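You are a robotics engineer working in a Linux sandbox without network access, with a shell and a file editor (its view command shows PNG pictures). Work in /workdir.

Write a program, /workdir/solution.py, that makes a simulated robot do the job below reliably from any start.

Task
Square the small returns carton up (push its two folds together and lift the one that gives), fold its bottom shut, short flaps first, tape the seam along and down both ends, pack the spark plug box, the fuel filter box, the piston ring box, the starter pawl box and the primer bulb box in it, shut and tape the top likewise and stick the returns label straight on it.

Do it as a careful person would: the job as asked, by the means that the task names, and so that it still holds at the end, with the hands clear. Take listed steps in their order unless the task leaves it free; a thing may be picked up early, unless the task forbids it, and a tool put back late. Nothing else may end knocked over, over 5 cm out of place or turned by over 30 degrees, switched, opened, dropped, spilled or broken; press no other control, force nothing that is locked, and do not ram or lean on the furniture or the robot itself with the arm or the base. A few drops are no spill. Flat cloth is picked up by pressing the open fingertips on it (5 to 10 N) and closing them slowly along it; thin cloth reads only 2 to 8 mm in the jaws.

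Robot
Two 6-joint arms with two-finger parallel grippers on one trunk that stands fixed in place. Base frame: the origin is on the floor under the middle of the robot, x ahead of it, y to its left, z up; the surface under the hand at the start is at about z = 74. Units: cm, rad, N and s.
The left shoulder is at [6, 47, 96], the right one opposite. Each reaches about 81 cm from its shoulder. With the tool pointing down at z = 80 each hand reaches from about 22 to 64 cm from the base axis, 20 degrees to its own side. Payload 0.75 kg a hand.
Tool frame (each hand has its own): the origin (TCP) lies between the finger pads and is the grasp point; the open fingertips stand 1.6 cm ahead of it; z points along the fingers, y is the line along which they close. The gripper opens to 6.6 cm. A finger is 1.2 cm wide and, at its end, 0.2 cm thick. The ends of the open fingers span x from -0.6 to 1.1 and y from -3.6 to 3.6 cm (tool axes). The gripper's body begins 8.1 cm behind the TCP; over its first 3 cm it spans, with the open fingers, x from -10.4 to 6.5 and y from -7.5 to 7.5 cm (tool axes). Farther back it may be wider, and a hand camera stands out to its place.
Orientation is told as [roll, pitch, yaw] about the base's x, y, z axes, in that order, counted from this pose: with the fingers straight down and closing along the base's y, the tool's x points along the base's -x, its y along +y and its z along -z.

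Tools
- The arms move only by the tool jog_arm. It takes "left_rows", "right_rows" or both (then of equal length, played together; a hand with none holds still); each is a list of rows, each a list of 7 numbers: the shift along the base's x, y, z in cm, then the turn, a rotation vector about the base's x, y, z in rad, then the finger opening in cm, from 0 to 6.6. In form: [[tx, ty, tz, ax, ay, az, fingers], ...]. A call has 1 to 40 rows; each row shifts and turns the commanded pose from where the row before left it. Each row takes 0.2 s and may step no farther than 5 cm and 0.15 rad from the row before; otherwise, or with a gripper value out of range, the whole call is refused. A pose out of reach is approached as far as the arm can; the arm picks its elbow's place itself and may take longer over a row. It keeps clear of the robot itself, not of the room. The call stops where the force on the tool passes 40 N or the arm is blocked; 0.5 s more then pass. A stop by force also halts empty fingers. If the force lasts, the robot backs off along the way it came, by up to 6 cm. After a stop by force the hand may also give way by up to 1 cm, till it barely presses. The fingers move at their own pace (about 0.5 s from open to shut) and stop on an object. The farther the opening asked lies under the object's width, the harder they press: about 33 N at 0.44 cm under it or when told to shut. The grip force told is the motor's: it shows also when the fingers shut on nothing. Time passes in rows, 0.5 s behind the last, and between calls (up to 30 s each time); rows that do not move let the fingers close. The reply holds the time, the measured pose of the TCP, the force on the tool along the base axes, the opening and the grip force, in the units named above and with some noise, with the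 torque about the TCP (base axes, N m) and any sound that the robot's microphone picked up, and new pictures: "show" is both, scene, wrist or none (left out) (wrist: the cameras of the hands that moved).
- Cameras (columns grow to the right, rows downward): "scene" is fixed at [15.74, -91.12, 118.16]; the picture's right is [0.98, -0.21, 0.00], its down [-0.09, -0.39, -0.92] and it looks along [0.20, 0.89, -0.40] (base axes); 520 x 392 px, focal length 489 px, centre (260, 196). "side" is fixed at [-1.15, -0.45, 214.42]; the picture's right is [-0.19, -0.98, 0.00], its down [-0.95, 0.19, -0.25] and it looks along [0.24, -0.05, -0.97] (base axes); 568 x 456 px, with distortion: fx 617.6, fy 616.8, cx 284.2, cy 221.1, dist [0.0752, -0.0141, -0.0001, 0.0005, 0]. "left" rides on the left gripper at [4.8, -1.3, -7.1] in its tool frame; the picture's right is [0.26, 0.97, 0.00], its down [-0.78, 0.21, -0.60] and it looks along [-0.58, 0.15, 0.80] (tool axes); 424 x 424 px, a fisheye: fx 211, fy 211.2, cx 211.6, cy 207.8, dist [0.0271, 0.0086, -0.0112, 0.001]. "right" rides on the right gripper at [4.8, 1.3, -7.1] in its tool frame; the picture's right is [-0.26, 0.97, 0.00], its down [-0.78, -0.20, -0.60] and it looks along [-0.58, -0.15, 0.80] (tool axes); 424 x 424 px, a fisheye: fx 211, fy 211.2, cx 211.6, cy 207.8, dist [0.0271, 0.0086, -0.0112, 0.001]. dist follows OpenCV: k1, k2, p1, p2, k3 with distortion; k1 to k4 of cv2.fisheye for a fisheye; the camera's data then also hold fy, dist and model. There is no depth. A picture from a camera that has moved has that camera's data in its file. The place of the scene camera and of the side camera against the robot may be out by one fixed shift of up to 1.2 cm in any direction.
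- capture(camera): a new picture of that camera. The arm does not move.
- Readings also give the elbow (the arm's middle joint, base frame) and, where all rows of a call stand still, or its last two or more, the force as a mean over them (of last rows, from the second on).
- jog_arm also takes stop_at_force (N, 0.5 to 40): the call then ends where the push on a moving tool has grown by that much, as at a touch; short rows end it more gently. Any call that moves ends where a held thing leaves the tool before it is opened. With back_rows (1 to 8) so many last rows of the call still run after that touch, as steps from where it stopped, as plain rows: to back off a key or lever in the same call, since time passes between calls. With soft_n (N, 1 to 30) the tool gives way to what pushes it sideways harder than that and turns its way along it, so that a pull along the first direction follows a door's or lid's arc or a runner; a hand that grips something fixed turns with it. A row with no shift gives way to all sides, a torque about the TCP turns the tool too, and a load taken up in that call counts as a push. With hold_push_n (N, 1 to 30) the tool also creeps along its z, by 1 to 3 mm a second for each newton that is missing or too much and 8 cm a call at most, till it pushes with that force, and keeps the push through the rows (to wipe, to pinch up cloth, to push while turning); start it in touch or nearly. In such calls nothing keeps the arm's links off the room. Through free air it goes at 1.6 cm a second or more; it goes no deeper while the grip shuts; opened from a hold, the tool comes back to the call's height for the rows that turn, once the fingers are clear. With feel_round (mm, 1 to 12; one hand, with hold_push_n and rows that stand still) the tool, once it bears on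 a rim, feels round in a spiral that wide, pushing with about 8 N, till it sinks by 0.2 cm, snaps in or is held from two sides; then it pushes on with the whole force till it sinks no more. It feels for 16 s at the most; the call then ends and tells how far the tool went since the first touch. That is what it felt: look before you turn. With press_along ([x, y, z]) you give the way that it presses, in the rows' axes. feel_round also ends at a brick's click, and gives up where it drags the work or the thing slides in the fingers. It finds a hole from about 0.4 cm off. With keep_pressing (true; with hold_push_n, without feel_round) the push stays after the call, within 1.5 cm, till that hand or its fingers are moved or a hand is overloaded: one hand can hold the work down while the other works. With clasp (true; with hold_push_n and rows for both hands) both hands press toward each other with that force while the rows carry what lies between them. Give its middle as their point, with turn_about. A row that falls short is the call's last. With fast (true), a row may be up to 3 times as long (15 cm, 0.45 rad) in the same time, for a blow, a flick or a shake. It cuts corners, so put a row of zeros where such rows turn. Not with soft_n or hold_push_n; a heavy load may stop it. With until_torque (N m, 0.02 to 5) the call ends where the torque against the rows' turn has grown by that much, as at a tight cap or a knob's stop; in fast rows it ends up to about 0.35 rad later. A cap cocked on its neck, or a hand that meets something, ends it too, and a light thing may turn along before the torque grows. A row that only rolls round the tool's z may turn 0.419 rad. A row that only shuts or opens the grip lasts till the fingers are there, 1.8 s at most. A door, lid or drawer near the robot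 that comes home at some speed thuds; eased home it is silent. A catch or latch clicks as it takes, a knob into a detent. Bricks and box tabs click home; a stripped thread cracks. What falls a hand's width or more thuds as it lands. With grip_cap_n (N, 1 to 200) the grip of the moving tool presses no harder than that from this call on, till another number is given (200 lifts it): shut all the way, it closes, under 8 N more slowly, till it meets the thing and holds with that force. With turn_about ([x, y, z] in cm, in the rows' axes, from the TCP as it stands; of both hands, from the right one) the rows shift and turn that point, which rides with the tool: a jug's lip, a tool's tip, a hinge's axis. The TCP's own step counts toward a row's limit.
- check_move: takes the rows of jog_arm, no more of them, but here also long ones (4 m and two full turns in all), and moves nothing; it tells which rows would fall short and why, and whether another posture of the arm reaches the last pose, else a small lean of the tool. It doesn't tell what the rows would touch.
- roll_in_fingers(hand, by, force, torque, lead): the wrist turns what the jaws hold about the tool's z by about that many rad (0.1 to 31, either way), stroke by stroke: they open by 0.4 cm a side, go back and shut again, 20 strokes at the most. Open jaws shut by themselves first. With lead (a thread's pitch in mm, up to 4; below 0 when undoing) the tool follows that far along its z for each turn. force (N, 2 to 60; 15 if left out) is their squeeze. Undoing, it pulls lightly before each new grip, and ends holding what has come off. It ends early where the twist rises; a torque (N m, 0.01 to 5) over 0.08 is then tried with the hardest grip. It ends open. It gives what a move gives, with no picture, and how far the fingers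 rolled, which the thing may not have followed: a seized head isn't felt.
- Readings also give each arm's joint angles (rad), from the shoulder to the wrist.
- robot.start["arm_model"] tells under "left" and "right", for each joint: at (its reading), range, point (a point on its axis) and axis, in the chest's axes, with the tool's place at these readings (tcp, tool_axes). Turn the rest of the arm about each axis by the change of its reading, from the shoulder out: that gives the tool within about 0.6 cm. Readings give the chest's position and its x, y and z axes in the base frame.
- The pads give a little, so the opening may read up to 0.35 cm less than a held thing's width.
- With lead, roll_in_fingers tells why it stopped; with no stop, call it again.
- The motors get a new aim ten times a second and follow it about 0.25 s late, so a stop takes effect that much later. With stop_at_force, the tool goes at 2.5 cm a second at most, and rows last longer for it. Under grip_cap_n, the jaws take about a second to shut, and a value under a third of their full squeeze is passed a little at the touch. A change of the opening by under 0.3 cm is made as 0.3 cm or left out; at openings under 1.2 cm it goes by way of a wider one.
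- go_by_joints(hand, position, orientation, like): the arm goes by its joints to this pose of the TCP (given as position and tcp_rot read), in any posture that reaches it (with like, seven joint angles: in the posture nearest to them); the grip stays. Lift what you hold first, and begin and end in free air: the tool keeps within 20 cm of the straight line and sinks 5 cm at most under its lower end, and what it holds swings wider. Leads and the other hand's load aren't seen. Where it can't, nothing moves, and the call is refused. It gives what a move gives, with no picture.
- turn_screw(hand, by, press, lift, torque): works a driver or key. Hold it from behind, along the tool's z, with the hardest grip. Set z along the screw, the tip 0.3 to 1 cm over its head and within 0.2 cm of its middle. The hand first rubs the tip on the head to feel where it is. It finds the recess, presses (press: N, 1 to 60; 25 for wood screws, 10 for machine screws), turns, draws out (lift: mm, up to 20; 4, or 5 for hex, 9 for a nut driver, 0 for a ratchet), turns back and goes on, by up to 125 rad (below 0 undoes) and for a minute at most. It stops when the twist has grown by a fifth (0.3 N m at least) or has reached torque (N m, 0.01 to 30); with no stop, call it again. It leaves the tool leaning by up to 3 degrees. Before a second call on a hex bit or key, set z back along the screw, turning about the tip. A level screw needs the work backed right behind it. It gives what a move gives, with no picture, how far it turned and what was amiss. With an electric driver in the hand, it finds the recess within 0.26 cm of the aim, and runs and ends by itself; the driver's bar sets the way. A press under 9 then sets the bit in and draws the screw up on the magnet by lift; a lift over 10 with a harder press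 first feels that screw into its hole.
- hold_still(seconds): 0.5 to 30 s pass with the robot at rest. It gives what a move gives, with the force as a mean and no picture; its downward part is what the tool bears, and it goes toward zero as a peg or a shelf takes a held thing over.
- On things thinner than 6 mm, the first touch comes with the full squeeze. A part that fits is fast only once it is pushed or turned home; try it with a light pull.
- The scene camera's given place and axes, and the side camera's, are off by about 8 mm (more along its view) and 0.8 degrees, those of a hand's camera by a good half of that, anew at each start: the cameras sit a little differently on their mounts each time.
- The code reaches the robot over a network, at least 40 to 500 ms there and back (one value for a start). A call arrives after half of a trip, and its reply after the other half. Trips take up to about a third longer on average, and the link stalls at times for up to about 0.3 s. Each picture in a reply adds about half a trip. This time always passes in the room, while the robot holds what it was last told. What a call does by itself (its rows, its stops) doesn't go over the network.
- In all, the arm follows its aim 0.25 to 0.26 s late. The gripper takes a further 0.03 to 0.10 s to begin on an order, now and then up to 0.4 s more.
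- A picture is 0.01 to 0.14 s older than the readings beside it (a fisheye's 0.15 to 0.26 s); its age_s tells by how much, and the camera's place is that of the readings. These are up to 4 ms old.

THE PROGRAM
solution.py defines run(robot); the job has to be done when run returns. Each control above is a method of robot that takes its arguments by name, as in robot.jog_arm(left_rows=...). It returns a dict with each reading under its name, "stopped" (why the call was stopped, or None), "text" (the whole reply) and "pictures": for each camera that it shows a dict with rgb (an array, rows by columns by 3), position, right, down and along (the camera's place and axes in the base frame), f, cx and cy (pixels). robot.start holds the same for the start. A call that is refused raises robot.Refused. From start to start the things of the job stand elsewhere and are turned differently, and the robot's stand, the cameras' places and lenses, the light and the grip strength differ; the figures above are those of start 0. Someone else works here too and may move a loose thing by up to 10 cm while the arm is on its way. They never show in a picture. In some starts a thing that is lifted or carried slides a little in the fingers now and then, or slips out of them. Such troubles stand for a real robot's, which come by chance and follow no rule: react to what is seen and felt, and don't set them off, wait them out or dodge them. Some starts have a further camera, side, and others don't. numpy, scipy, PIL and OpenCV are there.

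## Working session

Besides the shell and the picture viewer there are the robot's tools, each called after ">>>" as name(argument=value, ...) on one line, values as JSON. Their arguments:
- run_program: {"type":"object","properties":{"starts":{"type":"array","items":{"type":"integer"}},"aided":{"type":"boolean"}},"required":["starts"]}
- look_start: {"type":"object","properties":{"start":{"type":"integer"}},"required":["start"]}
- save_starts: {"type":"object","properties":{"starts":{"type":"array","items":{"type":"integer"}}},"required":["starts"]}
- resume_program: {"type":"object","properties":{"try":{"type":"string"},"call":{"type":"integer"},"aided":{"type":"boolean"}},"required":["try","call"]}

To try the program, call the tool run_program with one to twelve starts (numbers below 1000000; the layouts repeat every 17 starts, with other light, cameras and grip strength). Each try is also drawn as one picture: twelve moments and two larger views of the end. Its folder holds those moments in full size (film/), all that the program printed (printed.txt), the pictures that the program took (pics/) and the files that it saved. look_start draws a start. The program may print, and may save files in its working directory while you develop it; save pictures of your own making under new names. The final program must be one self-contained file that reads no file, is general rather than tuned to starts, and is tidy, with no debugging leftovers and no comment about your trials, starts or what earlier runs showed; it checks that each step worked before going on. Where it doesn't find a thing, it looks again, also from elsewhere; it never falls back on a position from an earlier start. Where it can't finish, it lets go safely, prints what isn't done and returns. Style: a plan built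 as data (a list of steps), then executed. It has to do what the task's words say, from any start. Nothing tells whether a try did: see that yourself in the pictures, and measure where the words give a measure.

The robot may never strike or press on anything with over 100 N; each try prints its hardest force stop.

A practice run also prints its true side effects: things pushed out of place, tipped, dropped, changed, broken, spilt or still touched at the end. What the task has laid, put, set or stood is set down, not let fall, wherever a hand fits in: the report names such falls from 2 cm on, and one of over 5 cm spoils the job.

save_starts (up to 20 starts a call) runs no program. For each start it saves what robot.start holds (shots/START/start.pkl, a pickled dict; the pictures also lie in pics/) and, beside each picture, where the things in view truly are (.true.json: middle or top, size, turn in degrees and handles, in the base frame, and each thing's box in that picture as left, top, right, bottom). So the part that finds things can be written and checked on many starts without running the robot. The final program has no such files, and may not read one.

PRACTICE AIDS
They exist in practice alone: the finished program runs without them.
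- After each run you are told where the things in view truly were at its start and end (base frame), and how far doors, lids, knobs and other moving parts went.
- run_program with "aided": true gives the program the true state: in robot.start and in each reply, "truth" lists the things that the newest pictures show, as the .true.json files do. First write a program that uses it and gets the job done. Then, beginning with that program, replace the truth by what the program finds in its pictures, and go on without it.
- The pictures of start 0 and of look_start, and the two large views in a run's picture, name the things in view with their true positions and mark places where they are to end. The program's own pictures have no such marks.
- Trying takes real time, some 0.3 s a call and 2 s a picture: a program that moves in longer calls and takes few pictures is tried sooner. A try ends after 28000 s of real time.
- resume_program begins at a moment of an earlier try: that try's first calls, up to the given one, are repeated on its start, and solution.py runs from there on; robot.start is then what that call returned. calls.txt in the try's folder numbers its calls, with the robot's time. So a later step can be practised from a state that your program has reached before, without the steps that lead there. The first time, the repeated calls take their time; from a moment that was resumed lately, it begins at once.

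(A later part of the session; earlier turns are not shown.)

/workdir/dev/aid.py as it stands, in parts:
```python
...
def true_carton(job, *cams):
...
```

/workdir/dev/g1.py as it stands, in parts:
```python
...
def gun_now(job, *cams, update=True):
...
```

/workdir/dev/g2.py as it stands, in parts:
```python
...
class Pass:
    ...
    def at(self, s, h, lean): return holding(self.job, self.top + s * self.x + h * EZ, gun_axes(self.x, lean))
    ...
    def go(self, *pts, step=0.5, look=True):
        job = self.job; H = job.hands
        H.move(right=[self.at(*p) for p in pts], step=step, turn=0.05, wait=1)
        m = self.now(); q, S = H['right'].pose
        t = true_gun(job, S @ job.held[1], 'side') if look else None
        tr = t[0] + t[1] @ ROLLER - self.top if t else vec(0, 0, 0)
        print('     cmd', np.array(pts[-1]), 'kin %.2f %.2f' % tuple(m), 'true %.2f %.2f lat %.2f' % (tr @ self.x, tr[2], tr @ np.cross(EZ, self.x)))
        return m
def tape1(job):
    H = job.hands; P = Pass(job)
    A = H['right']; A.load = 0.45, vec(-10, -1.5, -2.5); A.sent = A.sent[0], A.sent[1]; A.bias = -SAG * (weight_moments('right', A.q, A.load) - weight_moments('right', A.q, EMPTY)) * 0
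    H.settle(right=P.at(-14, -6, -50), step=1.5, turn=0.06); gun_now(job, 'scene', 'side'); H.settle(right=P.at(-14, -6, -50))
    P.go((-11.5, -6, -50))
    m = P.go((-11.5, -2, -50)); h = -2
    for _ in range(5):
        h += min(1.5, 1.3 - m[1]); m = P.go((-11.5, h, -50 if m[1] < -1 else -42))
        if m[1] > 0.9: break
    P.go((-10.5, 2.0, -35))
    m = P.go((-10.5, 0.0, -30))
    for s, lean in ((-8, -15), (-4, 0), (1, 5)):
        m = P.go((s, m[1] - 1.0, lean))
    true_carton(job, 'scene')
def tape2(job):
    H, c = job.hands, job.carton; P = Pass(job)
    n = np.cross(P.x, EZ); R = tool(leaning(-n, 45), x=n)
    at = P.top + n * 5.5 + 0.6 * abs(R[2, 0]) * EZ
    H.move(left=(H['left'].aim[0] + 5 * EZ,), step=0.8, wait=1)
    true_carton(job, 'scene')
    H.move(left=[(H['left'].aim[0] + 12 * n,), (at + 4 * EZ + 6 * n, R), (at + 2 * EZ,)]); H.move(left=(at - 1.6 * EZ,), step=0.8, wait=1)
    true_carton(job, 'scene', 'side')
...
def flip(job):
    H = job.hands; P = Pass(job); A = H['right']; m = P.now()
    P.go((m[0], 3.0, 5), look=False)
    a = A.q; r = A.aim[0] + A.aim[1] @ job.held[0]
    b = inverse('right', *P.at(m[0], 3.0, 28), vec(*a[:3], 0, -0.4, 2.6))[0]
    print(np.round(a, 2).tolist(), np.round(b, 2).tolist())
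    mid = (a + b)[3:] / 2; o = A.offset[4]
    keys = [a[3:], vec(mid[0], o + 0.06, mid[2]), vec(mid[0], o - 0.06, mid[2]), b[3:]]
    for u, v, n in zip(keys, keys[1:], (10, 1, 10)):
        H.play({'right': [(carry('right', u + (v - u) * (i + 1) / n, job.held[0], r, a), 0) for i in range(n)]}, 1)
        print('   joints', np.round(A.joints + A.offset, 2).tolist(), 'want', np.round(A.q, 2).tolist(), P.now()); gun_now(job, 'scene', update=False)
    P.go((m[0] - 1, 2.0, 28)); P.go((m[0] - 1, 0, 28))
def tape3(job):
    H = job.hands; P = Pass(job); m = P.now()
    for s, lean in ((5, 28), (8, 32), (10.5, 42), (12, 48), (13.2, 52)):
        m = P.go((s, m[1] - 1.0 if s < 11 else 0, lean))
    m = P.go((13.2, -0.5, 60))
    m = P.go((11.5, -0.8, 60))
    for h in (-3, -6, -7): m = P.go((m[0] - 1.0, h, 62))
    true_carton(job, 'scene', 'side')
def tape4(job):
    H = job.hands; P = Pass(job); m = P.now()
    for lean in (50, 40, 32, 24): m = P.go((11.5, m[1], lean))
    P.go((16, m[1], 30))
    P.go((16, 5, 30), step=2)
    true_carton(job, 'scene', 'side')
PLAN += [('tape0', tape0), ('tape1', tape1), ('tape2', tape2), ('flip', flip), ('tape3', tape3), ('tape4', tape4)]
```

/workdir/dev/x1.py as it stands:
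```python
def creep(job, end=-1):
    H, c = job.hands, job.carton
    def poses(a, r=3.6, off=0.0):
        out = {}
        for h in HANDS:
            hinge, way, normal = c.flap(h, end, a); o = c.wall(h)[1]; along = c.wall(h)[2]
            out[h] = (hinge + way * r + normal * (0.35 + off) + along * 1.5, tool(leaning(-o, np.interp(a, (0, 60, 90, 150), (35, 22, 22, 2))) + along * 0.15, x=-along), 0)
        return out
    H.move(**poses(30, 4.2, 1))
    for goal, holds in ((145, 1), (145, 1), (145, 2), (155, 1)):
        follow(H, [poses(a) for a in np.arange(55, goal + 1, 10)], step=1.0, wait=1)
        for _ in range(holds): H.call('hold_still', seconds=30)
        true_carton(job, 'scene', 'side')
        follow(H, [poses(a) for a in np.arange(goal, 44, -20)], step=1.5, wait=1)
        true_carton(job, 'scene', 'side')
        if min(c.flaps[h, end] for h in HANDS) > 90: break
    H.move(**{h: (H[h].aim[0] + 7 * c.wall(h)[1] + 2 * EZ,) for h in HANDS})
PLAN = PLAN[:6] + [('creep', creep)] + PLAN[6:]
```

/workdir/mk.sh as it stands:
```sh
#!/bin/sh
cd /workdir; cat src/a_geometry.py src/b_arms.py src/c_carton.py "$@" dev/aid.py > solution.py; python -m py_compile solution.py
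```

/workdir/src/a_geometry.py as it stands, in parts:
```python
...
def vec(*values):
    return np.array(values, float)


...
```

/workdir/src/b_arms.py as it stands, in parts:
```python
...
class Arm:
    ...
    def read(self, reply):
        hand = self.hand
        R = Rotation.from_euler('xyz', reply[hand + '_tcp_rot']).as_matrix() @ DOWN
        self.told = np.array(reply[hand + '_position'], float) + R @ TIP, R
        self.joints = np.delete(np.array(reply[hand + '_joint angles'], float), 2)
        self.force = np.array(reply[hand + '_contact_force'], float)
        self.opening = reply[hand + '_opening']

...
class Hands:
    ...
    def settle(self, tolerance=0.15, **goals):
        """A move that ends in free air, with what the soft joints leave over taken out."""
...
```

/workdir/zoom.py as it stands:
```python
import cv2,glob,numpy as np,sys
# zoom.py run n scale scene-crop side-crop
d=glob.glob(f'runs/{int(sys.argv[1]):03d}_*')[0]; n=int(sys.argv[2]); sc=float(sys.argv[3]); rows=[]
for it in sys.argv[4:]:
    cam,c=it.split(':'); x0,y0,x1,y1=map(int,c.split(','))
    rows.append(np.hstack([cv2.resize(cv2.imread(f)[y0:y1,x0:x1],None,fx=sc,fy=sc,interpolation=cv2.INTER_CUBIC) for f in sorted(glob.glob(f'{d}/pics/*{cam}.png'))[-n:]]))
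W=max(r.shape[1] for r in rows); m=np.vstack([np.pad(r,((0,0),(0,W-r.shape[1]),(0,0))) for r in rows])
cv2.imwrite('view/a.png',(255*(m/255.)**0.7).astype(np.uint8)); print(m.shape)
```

View /workdir/view/a.png

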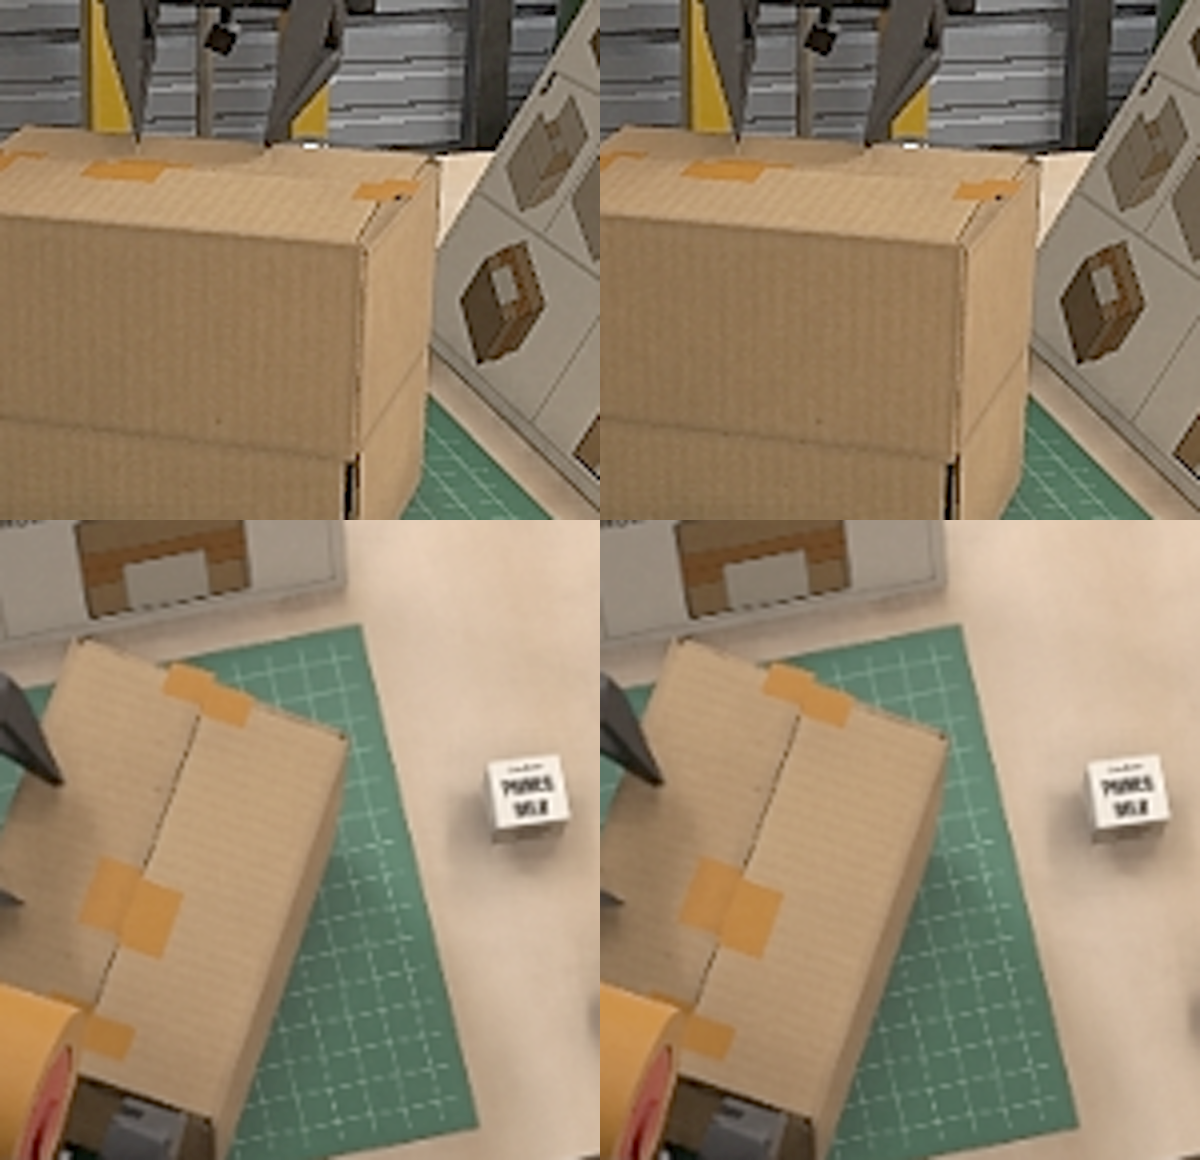

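```bash
cd /workdir
python - <<'EOF'
s=open('dev/g2.py').read()
a=s.index('def tape1'); b=s.index('def tape2')
s=s[:a]+'''def tape1(job):
    H = job.hands; P = Pass(job)
    A = H['right']; A.load = 0.45, vec(-10, -1.5, -2.5)
    H.settle(right=P.at(-14, -6, -55), step=1.5, turn=0.06); gun_now(job, 'scene', 'side'); H.settle(right=P.at(-14, -6, -55))
    P.go((-10.5, -6, -55))
    m = P.go((-10.5, -2, -55)); h = -2
    for _ in range(5):
        h += min(1.5, 1.3 - m[1]); m = P.go((-10.5 if m[1] < -1.5 else -11, h, -55 if m[1] < -1 else -48))
        if m[1] > 0.9: break
    P.go((-10.8, 2.0, -35))
    m = P.go((-10.8, -1.0, -20))
    for s, lean in ((-8, -10), (-4, 0), (1, 5)):
        m = P.go((s, m[1] - 2.0, lean))
    true_carton(job, 'scene')
'''+s[b:]
s=s.replace("P.go((m[0] - 1, 0, 28))","P.go((m[0] - 1, -1, 28))").replace("m[1] - 1.0 if s < 11 else 0","m[1] - 2.0 if s < 9 else -0.7")
s=s.replace("((5, 28), (8, 32), (10.5, 42), (12, 48), (13.2, 52))","((5, 28), (8, 30), (10, 35), (12.5, 48))").replace("(13.2, -0.5, 60)","(12.5, -1.0, 62)").replace("(11.5, -0.8, 60)","(9.3, -1.0, 62)").replace("m[0] - 1.0, h, 62","m[0] - 2.0, h, 62").replace("(-3, -6, -7)","(-3, -6)")
s=s.replace("(50, 40, 32, 24): m = P.go((11.5,","(50, 40, 32): m = P.go((10.5,").replace("P.go((16, m[1], 30))\n    P.go((16, 5, 30), step=2)\n    true_carton(job, 'scene', 'side')","P.go((14, m[1], 30)); P.go((16, m[1], 30)); P.go((18, m[1], 30))\n    P.go((18, 10, 30), step=2)\n    true_carton(job, 'scene', 'side', 'right')")
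open('dev/g2.py','w').write(s)
EOF
./mk.sh dev/m1.py dev/x1.py dev/g1.py dev/g2.py && python mock.py tape0 | grep -E 'WARN|FAIL|==|joints'
```

```text
== tape1
== tape2
   joints [0.98, 0.14, 1.59, 1.38, 0.01, 1.48] want [0.98, 0.14, 1.59, 1.38, 0.01, 1.48] [0.9 3. ]
   joints [1.02, 0.14, 1.6, 1.38, -0.11, 1.48] want [1.02, 0.14, 1.6, 1.38, -0.11, 1.48] [1. 3.]
   joints [1.08, 0.04, 1.87, 0.15, -0.36, 2.53] want [1.08, 0.04, 1.87, 0.15, -0.36, 2.53] [1. 3.]
== flip
== tape3
== tape4
```

>>> resume_program(try="023_start0", call=170, aided=true)

```text
start 0: the program ran to its end; ended at 432 s after 53 calls; force stops 1, the hardest at 40 N; side effects: rt gun is still touched; picture: runs/027_start0/film.png
truly, at the start (base frame, cm): spark plug box middle [31.5, 33.1, 75.3], turned 164.0 degrees; small returns carton inside top [40.7, 3.6, 82.0], turned -96.0 degrees; fuel filter box middle [41.8, 29.2, 75.7], turned -172.0 degrees; piston ring box middle [31.1, -32.0, 75.0], turned -162.0 degrees; starter pawl box middle [32.7, -45.3, 75.2], turned -3.0 degrees; primer bulb box middle [44.4, -26.8, 75.6], turned -94.0 degrees; returns label middle [57.4, 33.2, 81.5], turned -53.0 degrees; small returns carton left bottom flap middle [37.0, 7.5, 75.0], turned to 0.0 degrees (shut 90.0, open 0.0); small returns carton back bottom flap middle [34.8, -10.9, 75.3], turned to 0.0 degrees (shut 90.0, open 0.0); small returns carton left wall middle [45.4, 6.7, 75.0], turned to 2.0 degrees (shut 90.0, open 0.0); small returns carton right bottom flap middle [34.8, -14.4, 74.6], turned to -0.0 degrees (shut 90.0, open 0.0); small returns carton front bottom flap middle [36.2, 4.0, 74.4], turned to 0.0 degrees (shut 90.0, open 0.0); small returns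 carton back wall middle [43.6, -11.8, 75.3], turned to 178.0 degrees (shut 90.0, open 0.0); small returns carton right wall middle [43.3, -15.3, 74.6], turned to 2.0 degrees (shut 90.0, open 0.0); small returns carton left top flap middle [53.9, 5.8, 75.0], turned to 0.0 degrees (shut 90.0, open 0.0); label feeder middle [59.5, 34.8, 77.7], turned -53.0 degrees
truly, at the end (base frame, cm): small returns carton middle [29.0, 3.1, 86.8], turned 2.0 degrees; spark plug box middle [31.5, 33.1, 75.3], turned 164.0 degrees; small returns carton inside top [28.7, 10.7, 91.3], turned 2.0 degrees; fuel filter box middle [41.8, 29.2, 75.7], turned -172.0 degrees; piston ring box middle [31.1, -32.0, 75.0], turned -162.0 degrees; starter pawl box middle [32.7, -45.3, 75.2], turned -3.0 degrees; primer bulb box middle [44.4, -26.8, 75.6], turned -94.0 degrees; returns label middle [57.4, 33.2, 81.5], turned -53.0 degrees; small returns carton right bottom flap middle [36.4, 11.2, 91.6], turned to 88.8 degrees (shut 90.0, open 0.0); small returns carton right wall middle [40.2, 11.3, 86.8], turned to 87.4 degrees (shut 90.0, open 0.0); red tape gun middle [13.9, 5.2, 107.8], turned -31.0 degrees; small returns carton front bottom flap middle [28.9, 6.1, 94.3], turned to 51.4 degrees (shut 90.0, open 0.0); small returns carton right top flap middle [40.2, 11.2, 78.4], turned to -0.0 degrees (shut 90.0, open 0.0); small returns carton back bottom flap middle [29.1, 15.4, 94.2], turned to 52.9 degrees (shut 90.0, open 0.0); small returns carton back wall middle [29.0, 18.4, 86.8], turned to 92.6 degrees (shut 90.0, open 0.0); small returns carton front top flap middle [29.0, 3.1, 78.0], turned to 0.0 degrees (shut 90.0, open 0.0)
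truly, parts that move: small returns carton left bottom flap turns from 90 (shut) to 0 (open) degrees: 0 at the start, 0 to 93.5 on the way, 93.3 at the end; small returns carton back bottom flap turns from 90 (shut) to 0 (open) degrees: 0 at the start, 0 to 90.3 on the way, 52.9 at the end; small returns carton left wall turns from 90 (shut) to 0 (open) degrees: 2 at the start, 2 to 87.9 on the way, 87.9 at the end; small returns carton right bottom flap turns from 90 (shut) to 0 (open) degrees: -0 at the start, -0 to 90 on the way, 88.8 at the end; small returns carton front bottom flap turns from 90 (shut) to 0 (open) degrees: 0 at the start, 0 to 88 on the way, 51.4 at the end; small returns carton back wall turns from 90 (shut) to 0 (open) degrees: 178 at the start, 92.1 to 178 on the way, 92.6 at the end; small returns carton right wall turns from 90 (shut) to 0 (open) degrees: 2 at the start, 2 to 87.9 on the way, 87.4 at the end; small returns carton left top flap turns from 90 (shut) to 0 (open) degrees: 0 at the start, 0 to 0 on the way, -0 at the end
 0.73, 1.26] [0.94, 0.33, 1.45, 1.86, 0.7, 0.74]
#207 r[ 43.8  10.  112.8] e[ 3.4 -2.3  1.2] r4 F[  2 -23  -4] o2.18  stops so far: 1, the hardest at 40 N
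   joints [0.99, 0.41, 1.32, 1.73, -0.01, 1.1] want [1.04, 0.42, 1.33, 1.82, 0.01, 1.0] [-14.1  -1. ]
   roller [37.9 -3.  93.4] in carton [ -8.7 -11.5  -6.6] w az -127.7 el 30.0 in tool [-21.1  -4.4 -10.6] [  3.2 -20.3   1.5]
#209 r[ 43.9  10.4 112.8] e[ 3.1 -2.3  1.3] r4 F[  1 -24  -4] o2.18  stops so far: 1, the hardest at 40 N
   joints [1.03, 0.43, 1.29, 1.82, -0.13, 0.99] want [1.08, 0.45, 1.29, 1.82, -0.11, 1.0] [-14.1  -0.8]
   roller [37.5 -3.  93.9] in carton [ -8.3 -11.5  -7. ] w az -134.5 el 31.0 in tool [-21.1  -4.2 -10.9] [  2.3 -21.4   0.6]
#211 r[ 34.3   8.6 113.4] e[-0.1 -0.1  1.4] r1 F[ 4  6 -4] o2.17  stops so far: 1, the hardest at 40 N
   joints [0.88, 0.33, 1.52, 1.85, 0.71, 0.77] want [0.88, 0.34, 1.54, 1.86, 0.7, 0.74] [-11.2  -0.7]
   roller [38.7 -1.9 92.6] in carton [ -9.5 -10.4  -5.7] w az -97.8 el 20.0 in tool [-21.2  -4.3  -9.5] [  0.9 -18.8   0.5]
#213 r[ 32.4  10.6 117.3] e[ 0.2 -0.2  1.4] r1 F[-6 -8 -6] o2.26  stops so far: 1, the hardest at 40 N
     cmd [-10.8   2.   28. ] kin -10.89 3.40 true -7.69 4.19 lat 8.19
#215 r[ 31.9  10.7 114.6] e[-0.3 -0.2  1.7] r1 F[0 0 0] o2.24  stops so far: 1, the hardest at 40 N
     cmd [-10.8  -1.   28. ] kin -10.68 0.77 true -7.87 1.95 lat 8.76
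== flip: call 217 t419
#218 r[ 16.5  10.2 114.1] e[-0.  -0.   1.5] r1 F[ 3  6 -4] o2.17  stops so far: 1, the hardest at 40 N
     cmd [ 5.  -1.3 28. ] kin 4.69 0.32 true 6.43 1.52 lat 7.86
#220 r[ 12.5  10.1 113.7] e[-0.2 -0.   1.8] r2 F[ 2  5 -4] o2.17  stops so far: 1, the hardest at 40 N
     cmd [ 8.  -1.7 30. ] kin 7.85 0.21 true 9.70 1.21 lat 7.54
#222 r[  8.6  10.  113.7] e[-0.3 -0.   1.6] r1 F[ 2  5 -4] o2.17  stops so far: 1, the hardest at 40 N
     cmd [10.  -0.7 35. ] kin 10.10 0.96 true 11.81 1.73 lat 7.06
WARN right [  4.7   9.9 110.5] margin -0.01 [ 1.6  0.1  2.   3.   0.6 -0.6] [ 1.6  0.1  2.   3.1  0.6 -0.7]
WARN right [  4.3   9.8 110.3] margin -0.03 [ 1.6  0.1  2.   3.1  0.6 -0.7] [ 1.6  0.1  2.   3.1  0.6 -0.7]
WARN right [  3.8   9.8 110.1] margin -0.05 [ 1.6  0.1  2.   3.1  0.6 -0.7] [ 1.6  0.1  2.   3.1  0.6 -0.7]
WARN right [  3.4   9.8 109.9] margin -0.08 [ 1.6  0.1  2.   3.1  0.6 -0.7] [ 1.6  0.1  2.   3.1  0.6 -0.8]
WARN right [  2.9   9.8 109.8] margin -0.08 [ 1.6  0.1  2.   3.1  0.6 -0.8] [ 1.6  0.1  2.  -3.1  0.6 -0.8]
FAILED tape3 the right hand cannot get there
```

```bash
cd /workdir && head -32 runs/027_start0/printed.txt | cut -c1-200 && python mont.py 27 1.5 4 '*side@1~9:200,70,420,290'
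```

```text
resumed after tape0 00355.70_33_0_94_63_-18_105.pkl 00355.70_33_0_94_63_-18_105
#171 r[ 70.1 -18.7  96.2] e[-0.2  0.1  0.8] r1 F[-9 -2  0] o2.17  
#172 r[ 70.2 -18.8  95.5] e[-0. -0.  0.] r0 F[-8  0 -1] o2.17  
   roller [ 50.9 -10.5  85.8] in carton [-13.9  -0.2   1.1] w az -120.7 el 1.0 in tool [-22.6  -3.5  -3. ] [ 0.3 -1.2 -1. ]
#175 r[ 70.3 -18.9  95.6] e[-0.  -0.1 -0.3] r1 F[-9  0 -2] o2.17  
#176 r[ 70.3 -18.8  95.9] e[-0.   0.   0.1] r0 F[ 2  0 -4] o2.17  
#177 r[ 68.2 -18.6  96.2] e[ 0.9 -1.6  0.4] r2 F[11 -3 -6] o2.17  
     cmd [-10.5  -6.  -55. ] kin -12.27 -6.23 true -12.54 -6.71 lat 0.06
#179 r[ 68.  -18.   99.9] e[ 0.7 -1.   0.1] r3 F[ 3 -2 -8] o2.22  heard: rip
     cmd [-10.5  -2.  -55. ] kin -11.93 -2.78 true -12.59 -3.91 lat -0.27
#181 r[ 67.9 -17.9 101.4] e[ 0.6 -0.8 -0. ] r3 F[ 4 -1 -8] o2.22  
     cmd [-10.5  -0.5 -55. ] kin -11.87 -1.50 true -12.57 -2.71 lat -0.20
#183 r[ 68.2 -17.9 102.8] e[ 0.5 -0.6 -0. ] r2 F[ 2 -2 -7] o2.24  
     cmd [-11.   1. -55.] kin -11.92 0.41 true -12.57 -0.76 lat -0.57
#185 r[ 66.8 -16.7 106. ] e[ 0.2 -0.1 -0.2] r0 F[ 7  1 -5] o2.24  
     cmd [-11.    1.9 -48. ] kin -11.16 1.84 true -11.87 0.85 lat -0.57
#187 r[ 63.8 -14.9 110.2] e[ 0.2 -0.  -0.1] r1 F[ 8  2 -5] o2.24  
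     cmd [-10.8   2.  -35. ] kin -10.84 2.03 true -11.79 1.31 lat -0.57
#189 r[ 59.9 -12.7 111. ] e[ 0.4 -0.3 -0. ] r1 F[10  1 -4] o2.24  
     cmd [-10.8  -1.  -20. ] kin -11.58 -1.15 true -12.62 -1.31 lat -0.48
#191 r[ 54.8  -9.8 110.6] e[ 0.9 -0.7  0.1] r3 F[10  0 -6] o2.33  heard: rip
     cmd [ -8.   -3.2 -10. ] kin -9.99 -3.39 true -12.62 -3.57 lat -0.21
#193 r[ 48.5  -6.2 109.6] e[ 1.4 -1.1  0.3] r4 F[12 -2 -5] o2.59  heard: rip
     cmd [-4.  -5.4  0. ] kin -6.98 -5.30 true -12.86 -4.64 lat -0.54
#195 r[ 43.6  -3.4 108.4] e[ 2.4 -1.8  0.8] r7 F[17 -5 -4] o3.09  
     cmd [ 1.  -7.3  5. ] kin -4.37 -6.62 true -13.72 -3.77 lat -0.42
   CARTON#197 [39.1 -3.4 86.8] x az 149.6 el -0.0 z [   0    0 -100] angle 87.4 fb88 ft2 rb90 bb90 lb93 fit 0.08 
== tape1: call 198 t390
#199 l[33.   0.  95.2] e[-0.  -0.2 -0.2] r0 F[ 0  0 -3] o6.60  
   CARTON#200 [30.8  1.6 86.8] x az 161.1 el -0.1 z [   0    0 -100] angle 87.9 fb56 ft2 rb88 bb56 lb93 fit 0.05 
#201 l[42.6  1.9 94.5] e[0.7 0.5 0.1] r1 F[-3  5  1] o6.57  
#202 l[42.8  1.7 92.1] e[1.  0.3 1.3] r2 F[ 8  1 12] o6.54  heard: snap
(660, 1320, 3)
```

View /workdir/view/a.png

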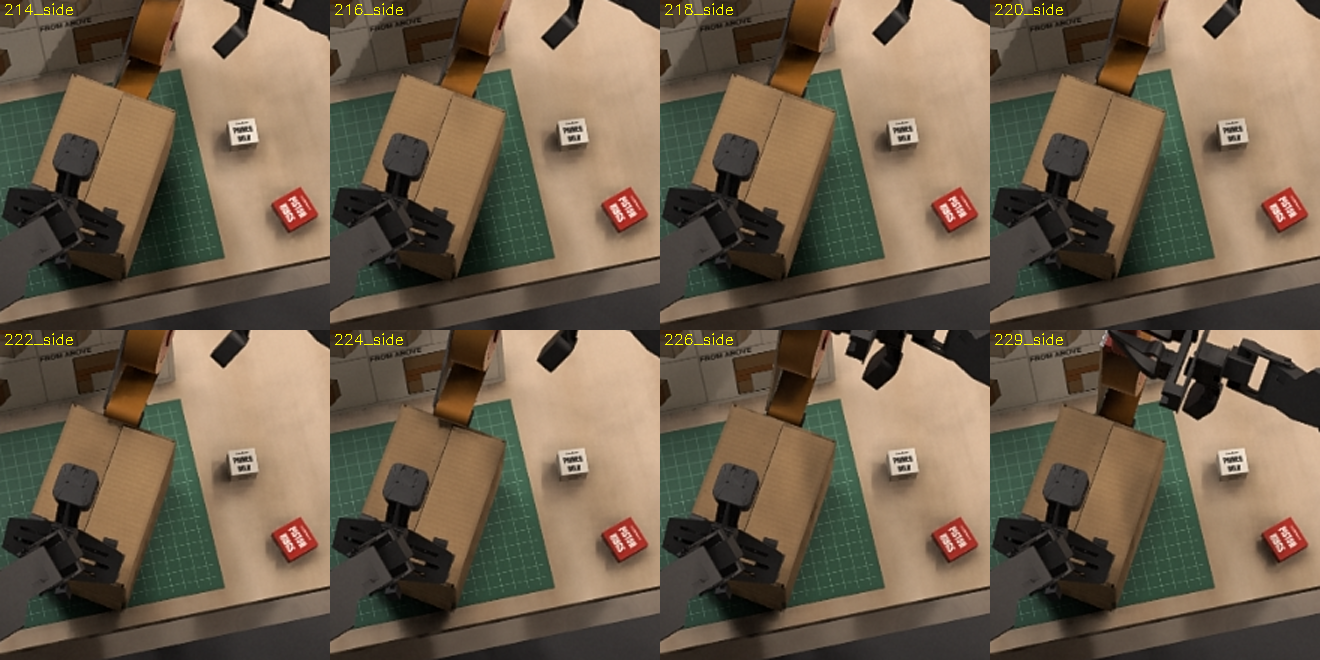

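```bash
cd /workdir
ls runs/02[1-7]*/pics/*right.png; python mont.py 21 1.6 2 '*right'
```

```text
runs/021_start0/pics/184_right.png
(678, 678, 3)
```

View /workdir/view/a.png

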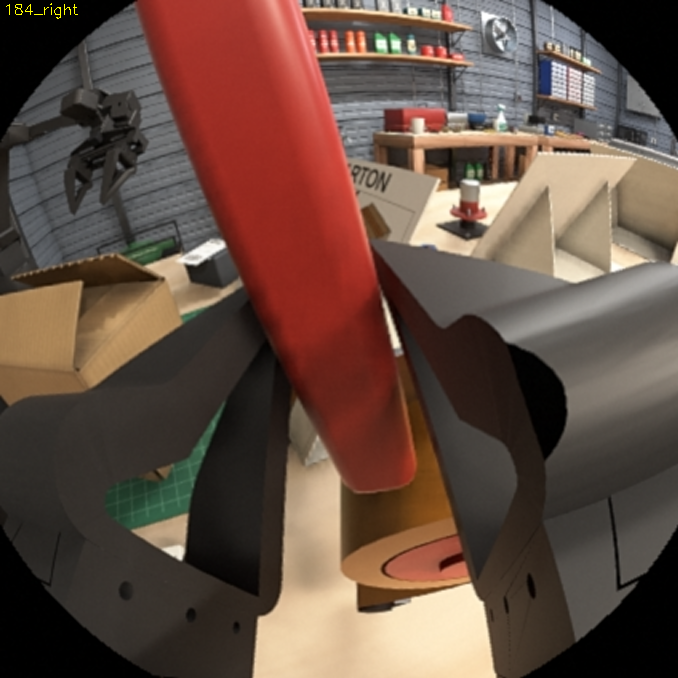

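```bash
cd /workdir && python - <<'EOF'
s=open('dev/g2.py').read()
a=s.index('def tape1'); b=s.index('def tape2')
s=s[:a]+'''def tape1(job):
    H = job.hands; P = Pass(job)
    A = H['right']; A.load = 0.45, vec(-10, -1.5, -2.5)
    H.settle(right=P.at(-14, -5, -58), step=1.5, turn=0.06); gun_now(job, 'scene', 'side'); H.settle(right=P.at(-14, -5, -58))
    o = A.opening
    P.go((-11.1, -5, -58))
    m = P.go((-11.1, -2, -60)); h = -2
    for _ in range(5):
        h += min(1.5, 1.5 - m[1]); m = P.go((-11.1, h, -60 if m[1] < -1 else -48))
        if m[1] > 1.2: break
    tw = max(0, A.opening - o) * 15
    P.go((-10.5 + tw, 2.0 + tw / 2, -30))
    m = P.go((-10.5 + tw, -0.8, -20))
    for s, lean in ((-8, -10), (-4, 0), (1, 5)):
        m = P.go((s, np.clip(m[1] - 2.0, -1.8, -0.2), lean))
    true_carton(job, 'scene')
'''+s[b:]
s=s.replace("m[1] - 2.0 if s < 9 else -0.7","np.clip(m[1] - 2.0, -1.8, -0.2)").replace("(10, 35), (12.5, 48))","(9.5, 32))").replace("    m = P.go((12.5, -1.0, 62))","    m = P.go((10.5, -0.7, 35), (11.5, -0.7, 45)); m = P.go((11.5, -1.0, 62))").replace("m[0] - 2.0, h, 62","np.clip(m[0] - 1.8, 9, 11), h, 62")
open('dev/g2.py','w').write(s)
EOF
./mk.sh dev/m1.py dev/x1.py dev/g1.py dev/g2.py && python mock.py tape0 | grep -E 'WARN|FAIL|=='
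```

```text
== tape1
== tape2
== flip
== tape3
== tape4
```

>>> resume_program(try="023_start0", call=170, aided=true)

```text
start 0: the program ran to its end; ended at 451 s after 82 calls; force stops 0; side effects: rt carton back bottom is still touched; rt gun is still touched; picture: runs/028_start0/film.png
truly, at the start (base frame, cm): spark plug box middle [31.5, 33.1, 75.3], turned 164.0 degrees; small returns carton inside top [40.7, 3.6, 82.0], turned -96.0 degrees; fuel filter box middle [41.8, 29.2, 75.7], turned -172.0 degrees; piston ring box middle [31.1, -32.0, 75.0], turned -162.0 degrees; starter pawl box middle [32.7, -45.3, 75.2], turned -3.0 degrees; primer bulb box middle [44.4, -26.8, 75.6], turned -94.0 degrees; returns label middle [57.4, 33.2, 81.5], turned -53.0 degrees; small returns carton left bottom flap middle [37.0, 7.5, 75.0], turned to 0.0 degrees (shut 90.0, open 0.0); small returns carton back bottom flap middle [34.8, -10.9, 75.3], turned to 0.0 degrees (shut 90.0, open 0.0); small returns carton left wall middle [45.4, 6.7, 75.0], turned to 2.0 degrees (shut 90.0, open 0.0); small returns carton right bottom flap middle [34.8, -14.4, 74.6], turned to -0.0 degrees (shut 90.0, open 0.0); small returns carton front bottom flap middle [36.2, 4.0, 74.4], turned to 0.0 degrees (shut 90.0, open 0.0); small returns carton back wall middle [43.6, -11.8, 75.3], turned to 178.0 degrees (shut 90.0, open 0.0); small returns carton right wall middle [43.3, -15.3, 74.6], turned to 2.0 degrees (shut 90.0, open 0.0); small returns carton left top flap middle [53.9, 5.8, 75.0], turned to 0.0 degrees (shut 90.0, open 0.0); label feeder middle [59.5, 34.8, 77.7], turned -53.0 degrees
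truly, at the end (base frame, cm): small returns carton middle [35.0, -9.7, 86.8], turned -30.0 degrees; spark plug box middle [31.5, 33.1, 75.3], turned 164.0 degrees; small returns carton inside top [38.9, -3.1, 91.3], turned -30.0 degrees; fuel filter box middle [41.8, 29.2, 75.7], turned -172.0 degrees; piston ring box middle [31.1, -32.0, 75.0], turned -162.0 degrees; starter pawl box middle [32.7, -45.3, 75.2], turned -3.0 degrees; primer bulb box middle [44.4, -26.8, 75.6], turned -94.0 degrees; returns label middle [57.4, 33.2, 81.5], turned -53.0 degrees; small returns carton back bottom flap middle [41.4, -0.1, 91.9], turned to 90.3 degrees (shut 90.0, open 0.0); small returns carton back wall middle [43.4, 3.2, 86.8], turned to 92.6 degrees (shut 90.0, open 0.0); small returns carton left bottom flap middle [32.8, 0.3, 91.3], turned to 93.4 degrees (shut 90.0, open 0.0); red tape gun middle [20.0, 8.4, 117.8], turned -35.0 degrees; small returns carton right bottom flap middle [45.6, -6.9, 91.5], turned to 90.0 degrees (shut 90.0, open 0.0); small returns carton front bottom flap middle [37.0, -6.4, 91.9], turned to 90.2 degrees (shut 90.0, open 0.0); small returns carton left wall middle [29.6, 2.4, 86.8], turned to 87.4 degrees (shut 90.0, open 0.0); small returns carton right wall middle [48.8, -8.9, 86.8], turned to 87.4 degrees (shut 90.0, open 0.0)
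truly, parts that move: small returns carton left bottom flap turns from 90 (shut) to 0 (open) degrees: 0 at the start, 0 to 93.5 on the way, 93.4 at the end; small returns carton back bottom flap turns from 90 (shut) to 0 (open) degrees: 0 at the start, 0 to 90.3 on the way, 90.3 at the end; small returns carton left wall turns from 90 (shut) to 0 (open) degrees: 2 at the start, 2 to 87.4 on the way, 87.4 at the end; small returns carton right bottom flap turns from 90 (shut) to 0 (open) degrees: -0 at the start, -0 to 90 on the way, 90 at the end; small returns carton front bottom flap turns from 90 (shut) to 0 (open) degrees: 0 at the start, 0 to 90.3 on the way, 90.2 at the end; small returns carton back wall turns from 90 (shut) to 0 (open) degrees: 178 at the start, 92.6 to 178 on the way, 92.6 at the end; small returns carton right wall turns from 90 (shut) to 0 (open) degrees: 2 at the start, 2 to 87.4 on the way, 87.4 at the end; small returns carton left top flap turns from 90 (shut) to 0 (open) degrees: 0 at the start, 0 to 0 on the way, -0 at the end
ue 1.84 2.67 lat 0.10
#213 r[ 33.7   2.8 114.3] e[ 0.  -0.1  1.5] r2 F[-1  0  5] o2.17  heard: rip
     cmd [ 0.6 -1.  28. ] kin 0.53 0.44 true 1.43 1.10 lat -0.07
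== flip: call 215 t413
#216 r[ 29.9   5.1 114.1] e[ 0.  -0.   1.8] r2 F[ 0 -4  2] o2.17  heard: rip
     cmd [ 5.  -1.6 28. ] kin 4.47 0.35 true 5.01 1.19 lat -0.48
#218 r[ 26.7   7.  113.7] e[ 0.  -0.   1.8] r3 F[ 1 -5  2] o2.17  heard: rip
     cmd [ 8.  -1.6 30. ] kin 7.38 0.29 true 8.06 1.09 lat -0.26
#220 r[ 24.8   8.2 113.4] e[0.1 0.  1.8] r3 F[ 0 -4  1] o2.17  heard: rip
     cmd [ 9.5 -1.7 32. ] kin 8.90 0.27 true 9.52 1.12 lat -0.31
#222 r[ 19.   11.6 110.5] e[-0.1  0.1  0.4] r2 F[ 1 -5 -5] o2.17  
     cmd [11.5 -0.7 45. ] kin 12.29 -0.78 true 13.47 -0.19 lat 0.37
#224 r[ 14.9  14.1 105.4] e[-0.   0.1  0.3] r2 F[ 0 -5 -3] o2.17  
     cmd [11.5 -1.  62. ] kin 12.06 -1.33 true 13.44 -0.96 lat 0.49
#226 r[ 16.   13.2 105.2] e[-0.7  0.3  0.2] r3 F[-4  8 -5] o2.18  
     cmd [ 9.3 -1.  62. ] kin 10.76 -1.72 true 12.56 -1.87 lat 0.47
#228 r[ 16.2  12.9 103.4] e[-0.8  0.2  0.4] r3 F[-3  2 -1] o2.21  
     cmd [ 9. -3. 62.] kin 10.46 -3.56 true 12.68 -4.09 lat 0.77
#230 r[ 16.3  12.9 100.4] e[-0.7  0.2  0.3] r4 F[-4  2 -2] o2.21  
     cmd [ 9. -6. 62.] kin 10.38 -6.62 true 12.59 -7.09 lat 0.52
   CARTON#233 [39.2 -3.3 86.8] x az 149.5 el 0.0 z [   0    0 -100] angle 87.4 fb90 ft2 rb90 bb90 lb93 fit 0.07 
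== tape3: call 234 t435
#235 r[ 18.7  11.9 103. ] e[0.1 0.1 0.1] r1 F[-1  4 -6] o2.22  
     cmd [10.5 -6.7 50. ] kin 10.86 -6.89 true 13.16 -7.14 lat 0.54
#237 r[ 21.2  10.3 105.3] e[-0.2  0.2  0.3] r2 F[-1  7 -5] o2.22  
     cmd [10.5 -6.9 40. ] kin 11.23 -6.88 true 13.41 -6.81 lat 0.62
#239 r[ 23.1   9.  107.1] e[-0.8  0.3  0.7] r3 F[-3  8 -4] o2.22  
     cmd [10.5 -6.9 32. ] kin 12.06 -6.48 true 14.25 -6.24 lat 0.60
#241 r[ 21.5  10.3 107.6] e[-0.   0.2  0.5] r1 F[-1 -4 -2] o2.22  
     cmd [14.  -6.5 30. ] kin 14.63 -6.18 true 16.78 -5.87 lat 0.44
#243 r[ 19.8  11.3 107.4] e[-0.   0.2  0.3] r2 F[ 1 -5 -3] o2.22  heard: snap
     cmd [16.  -6.5 30. ] kin 16.64 -6.36 true 18.75 -6.07 lat 0.44
#245 r[ 18.   12.4 107.5] e[-0.   0.2  0.4] r2 F[ 1 -5 -4] o2.22  
     cmd [18.  -6.5 30. ] kin 18.67 -6.31 true 20.86 -5.97 lat 0.41
#247 r[ 17.8  12.6 124.1] e[-0.2  0.4  0.5] r2 F[ 0  0 -6] o2.22  
     cmd [18 10 30] kin 19.03 10.26 true 21.25 10.63 lat 0.23
   CARTON#251 [39.2 -3.3 86.8] x az 149.5 el 0.0 z [   0    0 -100] angle 87.4 fb90 ft2 rb90 bb90 lb93 fit 0.07 
== tape4: call 252 t451
```

```bash
cd /workdir && head -40 runs/028_start0/printed.txt | cut -c1-170 && python zoom.py 28 1 4 scene:200,80,380,210 side:210,90,380,250 && python mont.py 28 1.5 2 '*scene@-1:150,30,430,250' '*side@-1:170,60,450,280' '*right@-1'
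```

```text
resumed after tape0 00355.70_33_0_94_63_-18_105.pkl 00355.70_33_0_94_63_-18_105
#171 r[ 70.5 -19.   96.1] e[-0.1  0.   0.7] r1 F[-8 -2 -1] o2.17  
#172 r[ 70.6 -19.1  95.3] e[-0. -0. -0.] r0 F[-8  0 -2] o2.17  
   roller [ 51.1 -10.2  86.6] in carton [-13.9   0.2   0.3] w az -121.7 el 1.0 in tool [-22.7  -3.4  -2.7] [-0.3 -0.6 -1.2]
#175 r[ 70.7 -19.2  95.7] e[-0.  -0.2 -0.1] r1 F[-9  0 -2] o2.17  
#176 r[ 70.7 -19.1  95.8] e[-0.  -0.1 -0. ] r0 F[-7 -1 -2] o2.17  
#177 r[ 68.9 -18.9  96.3] e[ 0.7 -1.3  0.4] r2 F[11 -2 -6] o2.17  heard: rip
     cmd [-11.1  -5.  -58. ] kin -12.42 -4.90 true -12.55 -4.99 lat 0.44
#179 r[ 69.  -18.8  98.1] e[ 0.5 -1.1  0. ] r2 F[ 4 -2 -8] o2.18  heard: rip
     cmd [-11.1  -2.  -60. ] kin -12.36 -2.75 true -12.58 -3.21 lat 0.37
#181 r[ 69.1 -18.8  99.6] e[ 0.6 -1.1  0.1] r2 F[ 4 -1 -8] o2.18  
     cmd [-11.1  -0.5 -60. ] kin -12.36 -1.07 true -12.56 -1.50 lat 0.37
#183 r[ 68.9 -18.3 101.3] e[ 0.4 -0.6  0.2] r1 F[ 2 -1 -6] o2.18  
     cmd [-11.1   1.  -60. ] kin -11.70 1.20 true -11.81 0.76 lat 0.07
#185 r[ 62.  -14.  111.7] e[ 0.1 -0.2 -0.2] r1 F[ 9  2 -5] o2.17  
     cmd [-10.3   2.1 -30. ] kin -10.27 2.13 true -10.25 2.44 lat 0.41
#187 r[ 59.1 -12.3 112.3] e[ 0.  -0.2  1. ] r2 F[ 6  2 -1] o2.17  heard: rip
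     cmd [-10.3  -0.8 -20. ] kin -9.73 0.60 true -9.43 1.19 lat 0.10
#189 r[ 53.9  -9.4 113.9] e[-0.  -0.3  1.5] r3 F[6 3 1] o2.17  heard: rip, rip
     cmd [ -8.   -1.4 -10. ] kin -7.25 0.42 true -6.79 1.16 lat -0.08
#191 r[ 47.1  -5.3 115.1] e[-0.  -0.2  1.9] r3 F[5 2 3] o2.17  heard: rip, rip
     cmd [-4.  -1.6  0. ] kin -3.54 0.38 true -3.02 1.10 lat -0.17
#193 r[ 41.   -1.8 115.3] e[-0.1 -0.3  2. ] r3 F[5 2 3] o2.17  heard: rip, rip
     cmd [ 1.  -1.6  5. ] kin 1.38 0.32 true 2.04 1.09 lat -0.36
   CARTON#195 [39.1 -3.3 86.8] x az 149.5 el 0.0 z [   0    0 -100] angle 87.4 fb90 ft2 rb90 bb90 lb93 fit 0.09 
== tape1: call 196 t389
#197 l[33.1  0.2 95.2] e[-0.  -0.  -0.3] r0 F[ 1  0 -3] o6.60  
   CARTON#198 [39.2 -3.2 86.8] x az 149.5 el -0.0 z [   0    0 -100] angle 87.4 fb90 ft2 rb90 bb90 lb93 fit 0.08 
#199 l[42.   1.5 94.3] e[ 0.1  0.1 -0.1] r0 F[-6  4 -1] o6.60  
#200 l[41.9  0.9 92.5] e[ 0.  -0.5  1.6] r2 F[ 5 -4 16] o6.60  
   CARTON#202 [39.2 -3.3 86.8] x az 149.5 el 0.0 z [   0    0 -100] angle 87.4 fb90 ft2 rb90 bb90 lb93 fit 0.06 
== tape2: call 203 t399
#204 r[ 40.9  -1.1 118.2] e[0.2 0.1 0.3] r1 F[ 1  0 -7] o2.17  
     cmd [1.6 3.  5. ] kin 1.83 3.30 true 0.00 0.00 lat 0.00
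[0.85, 0.04, 1.81, 2.54, 0.35, 0.51] [1.1, 0.03, 1.85, 0.17, -0.33, 2.52]
#205 r[ 38.9   4.6 117.2] e[0.2 0.1 0.1] r1 F[ 0  0 -3] o2.17  
   joints [0.99, 0.14, 1.58, 1.35, 0.02, 1.54] want [1.0, 0.13, 1.59, 1.35, 0.01, 1.51] [1.9 3. ]
   roller [36.8 -1.8 95.8] in carton [ 2.8  0.1 -9. ] w az -121.5 el 11.1 in tool [-21.8  -4.   -3.1] [ 0.6 -1.9 -0.3]
#207 r[ 38.8   4.5 116.9] e[ 0.1  0.2 -0.2] r2 F[ 2  2 -4] o2.17  
   joints [1.03, 0.14, 1.6, 1.36, -0.09, 1.52] want [1.04, 0.13, 1.61, 1.35, -0.11, 1.51] [2.1 2.7]
(1160, 720, 3)
(1272, 1272, 3)
```

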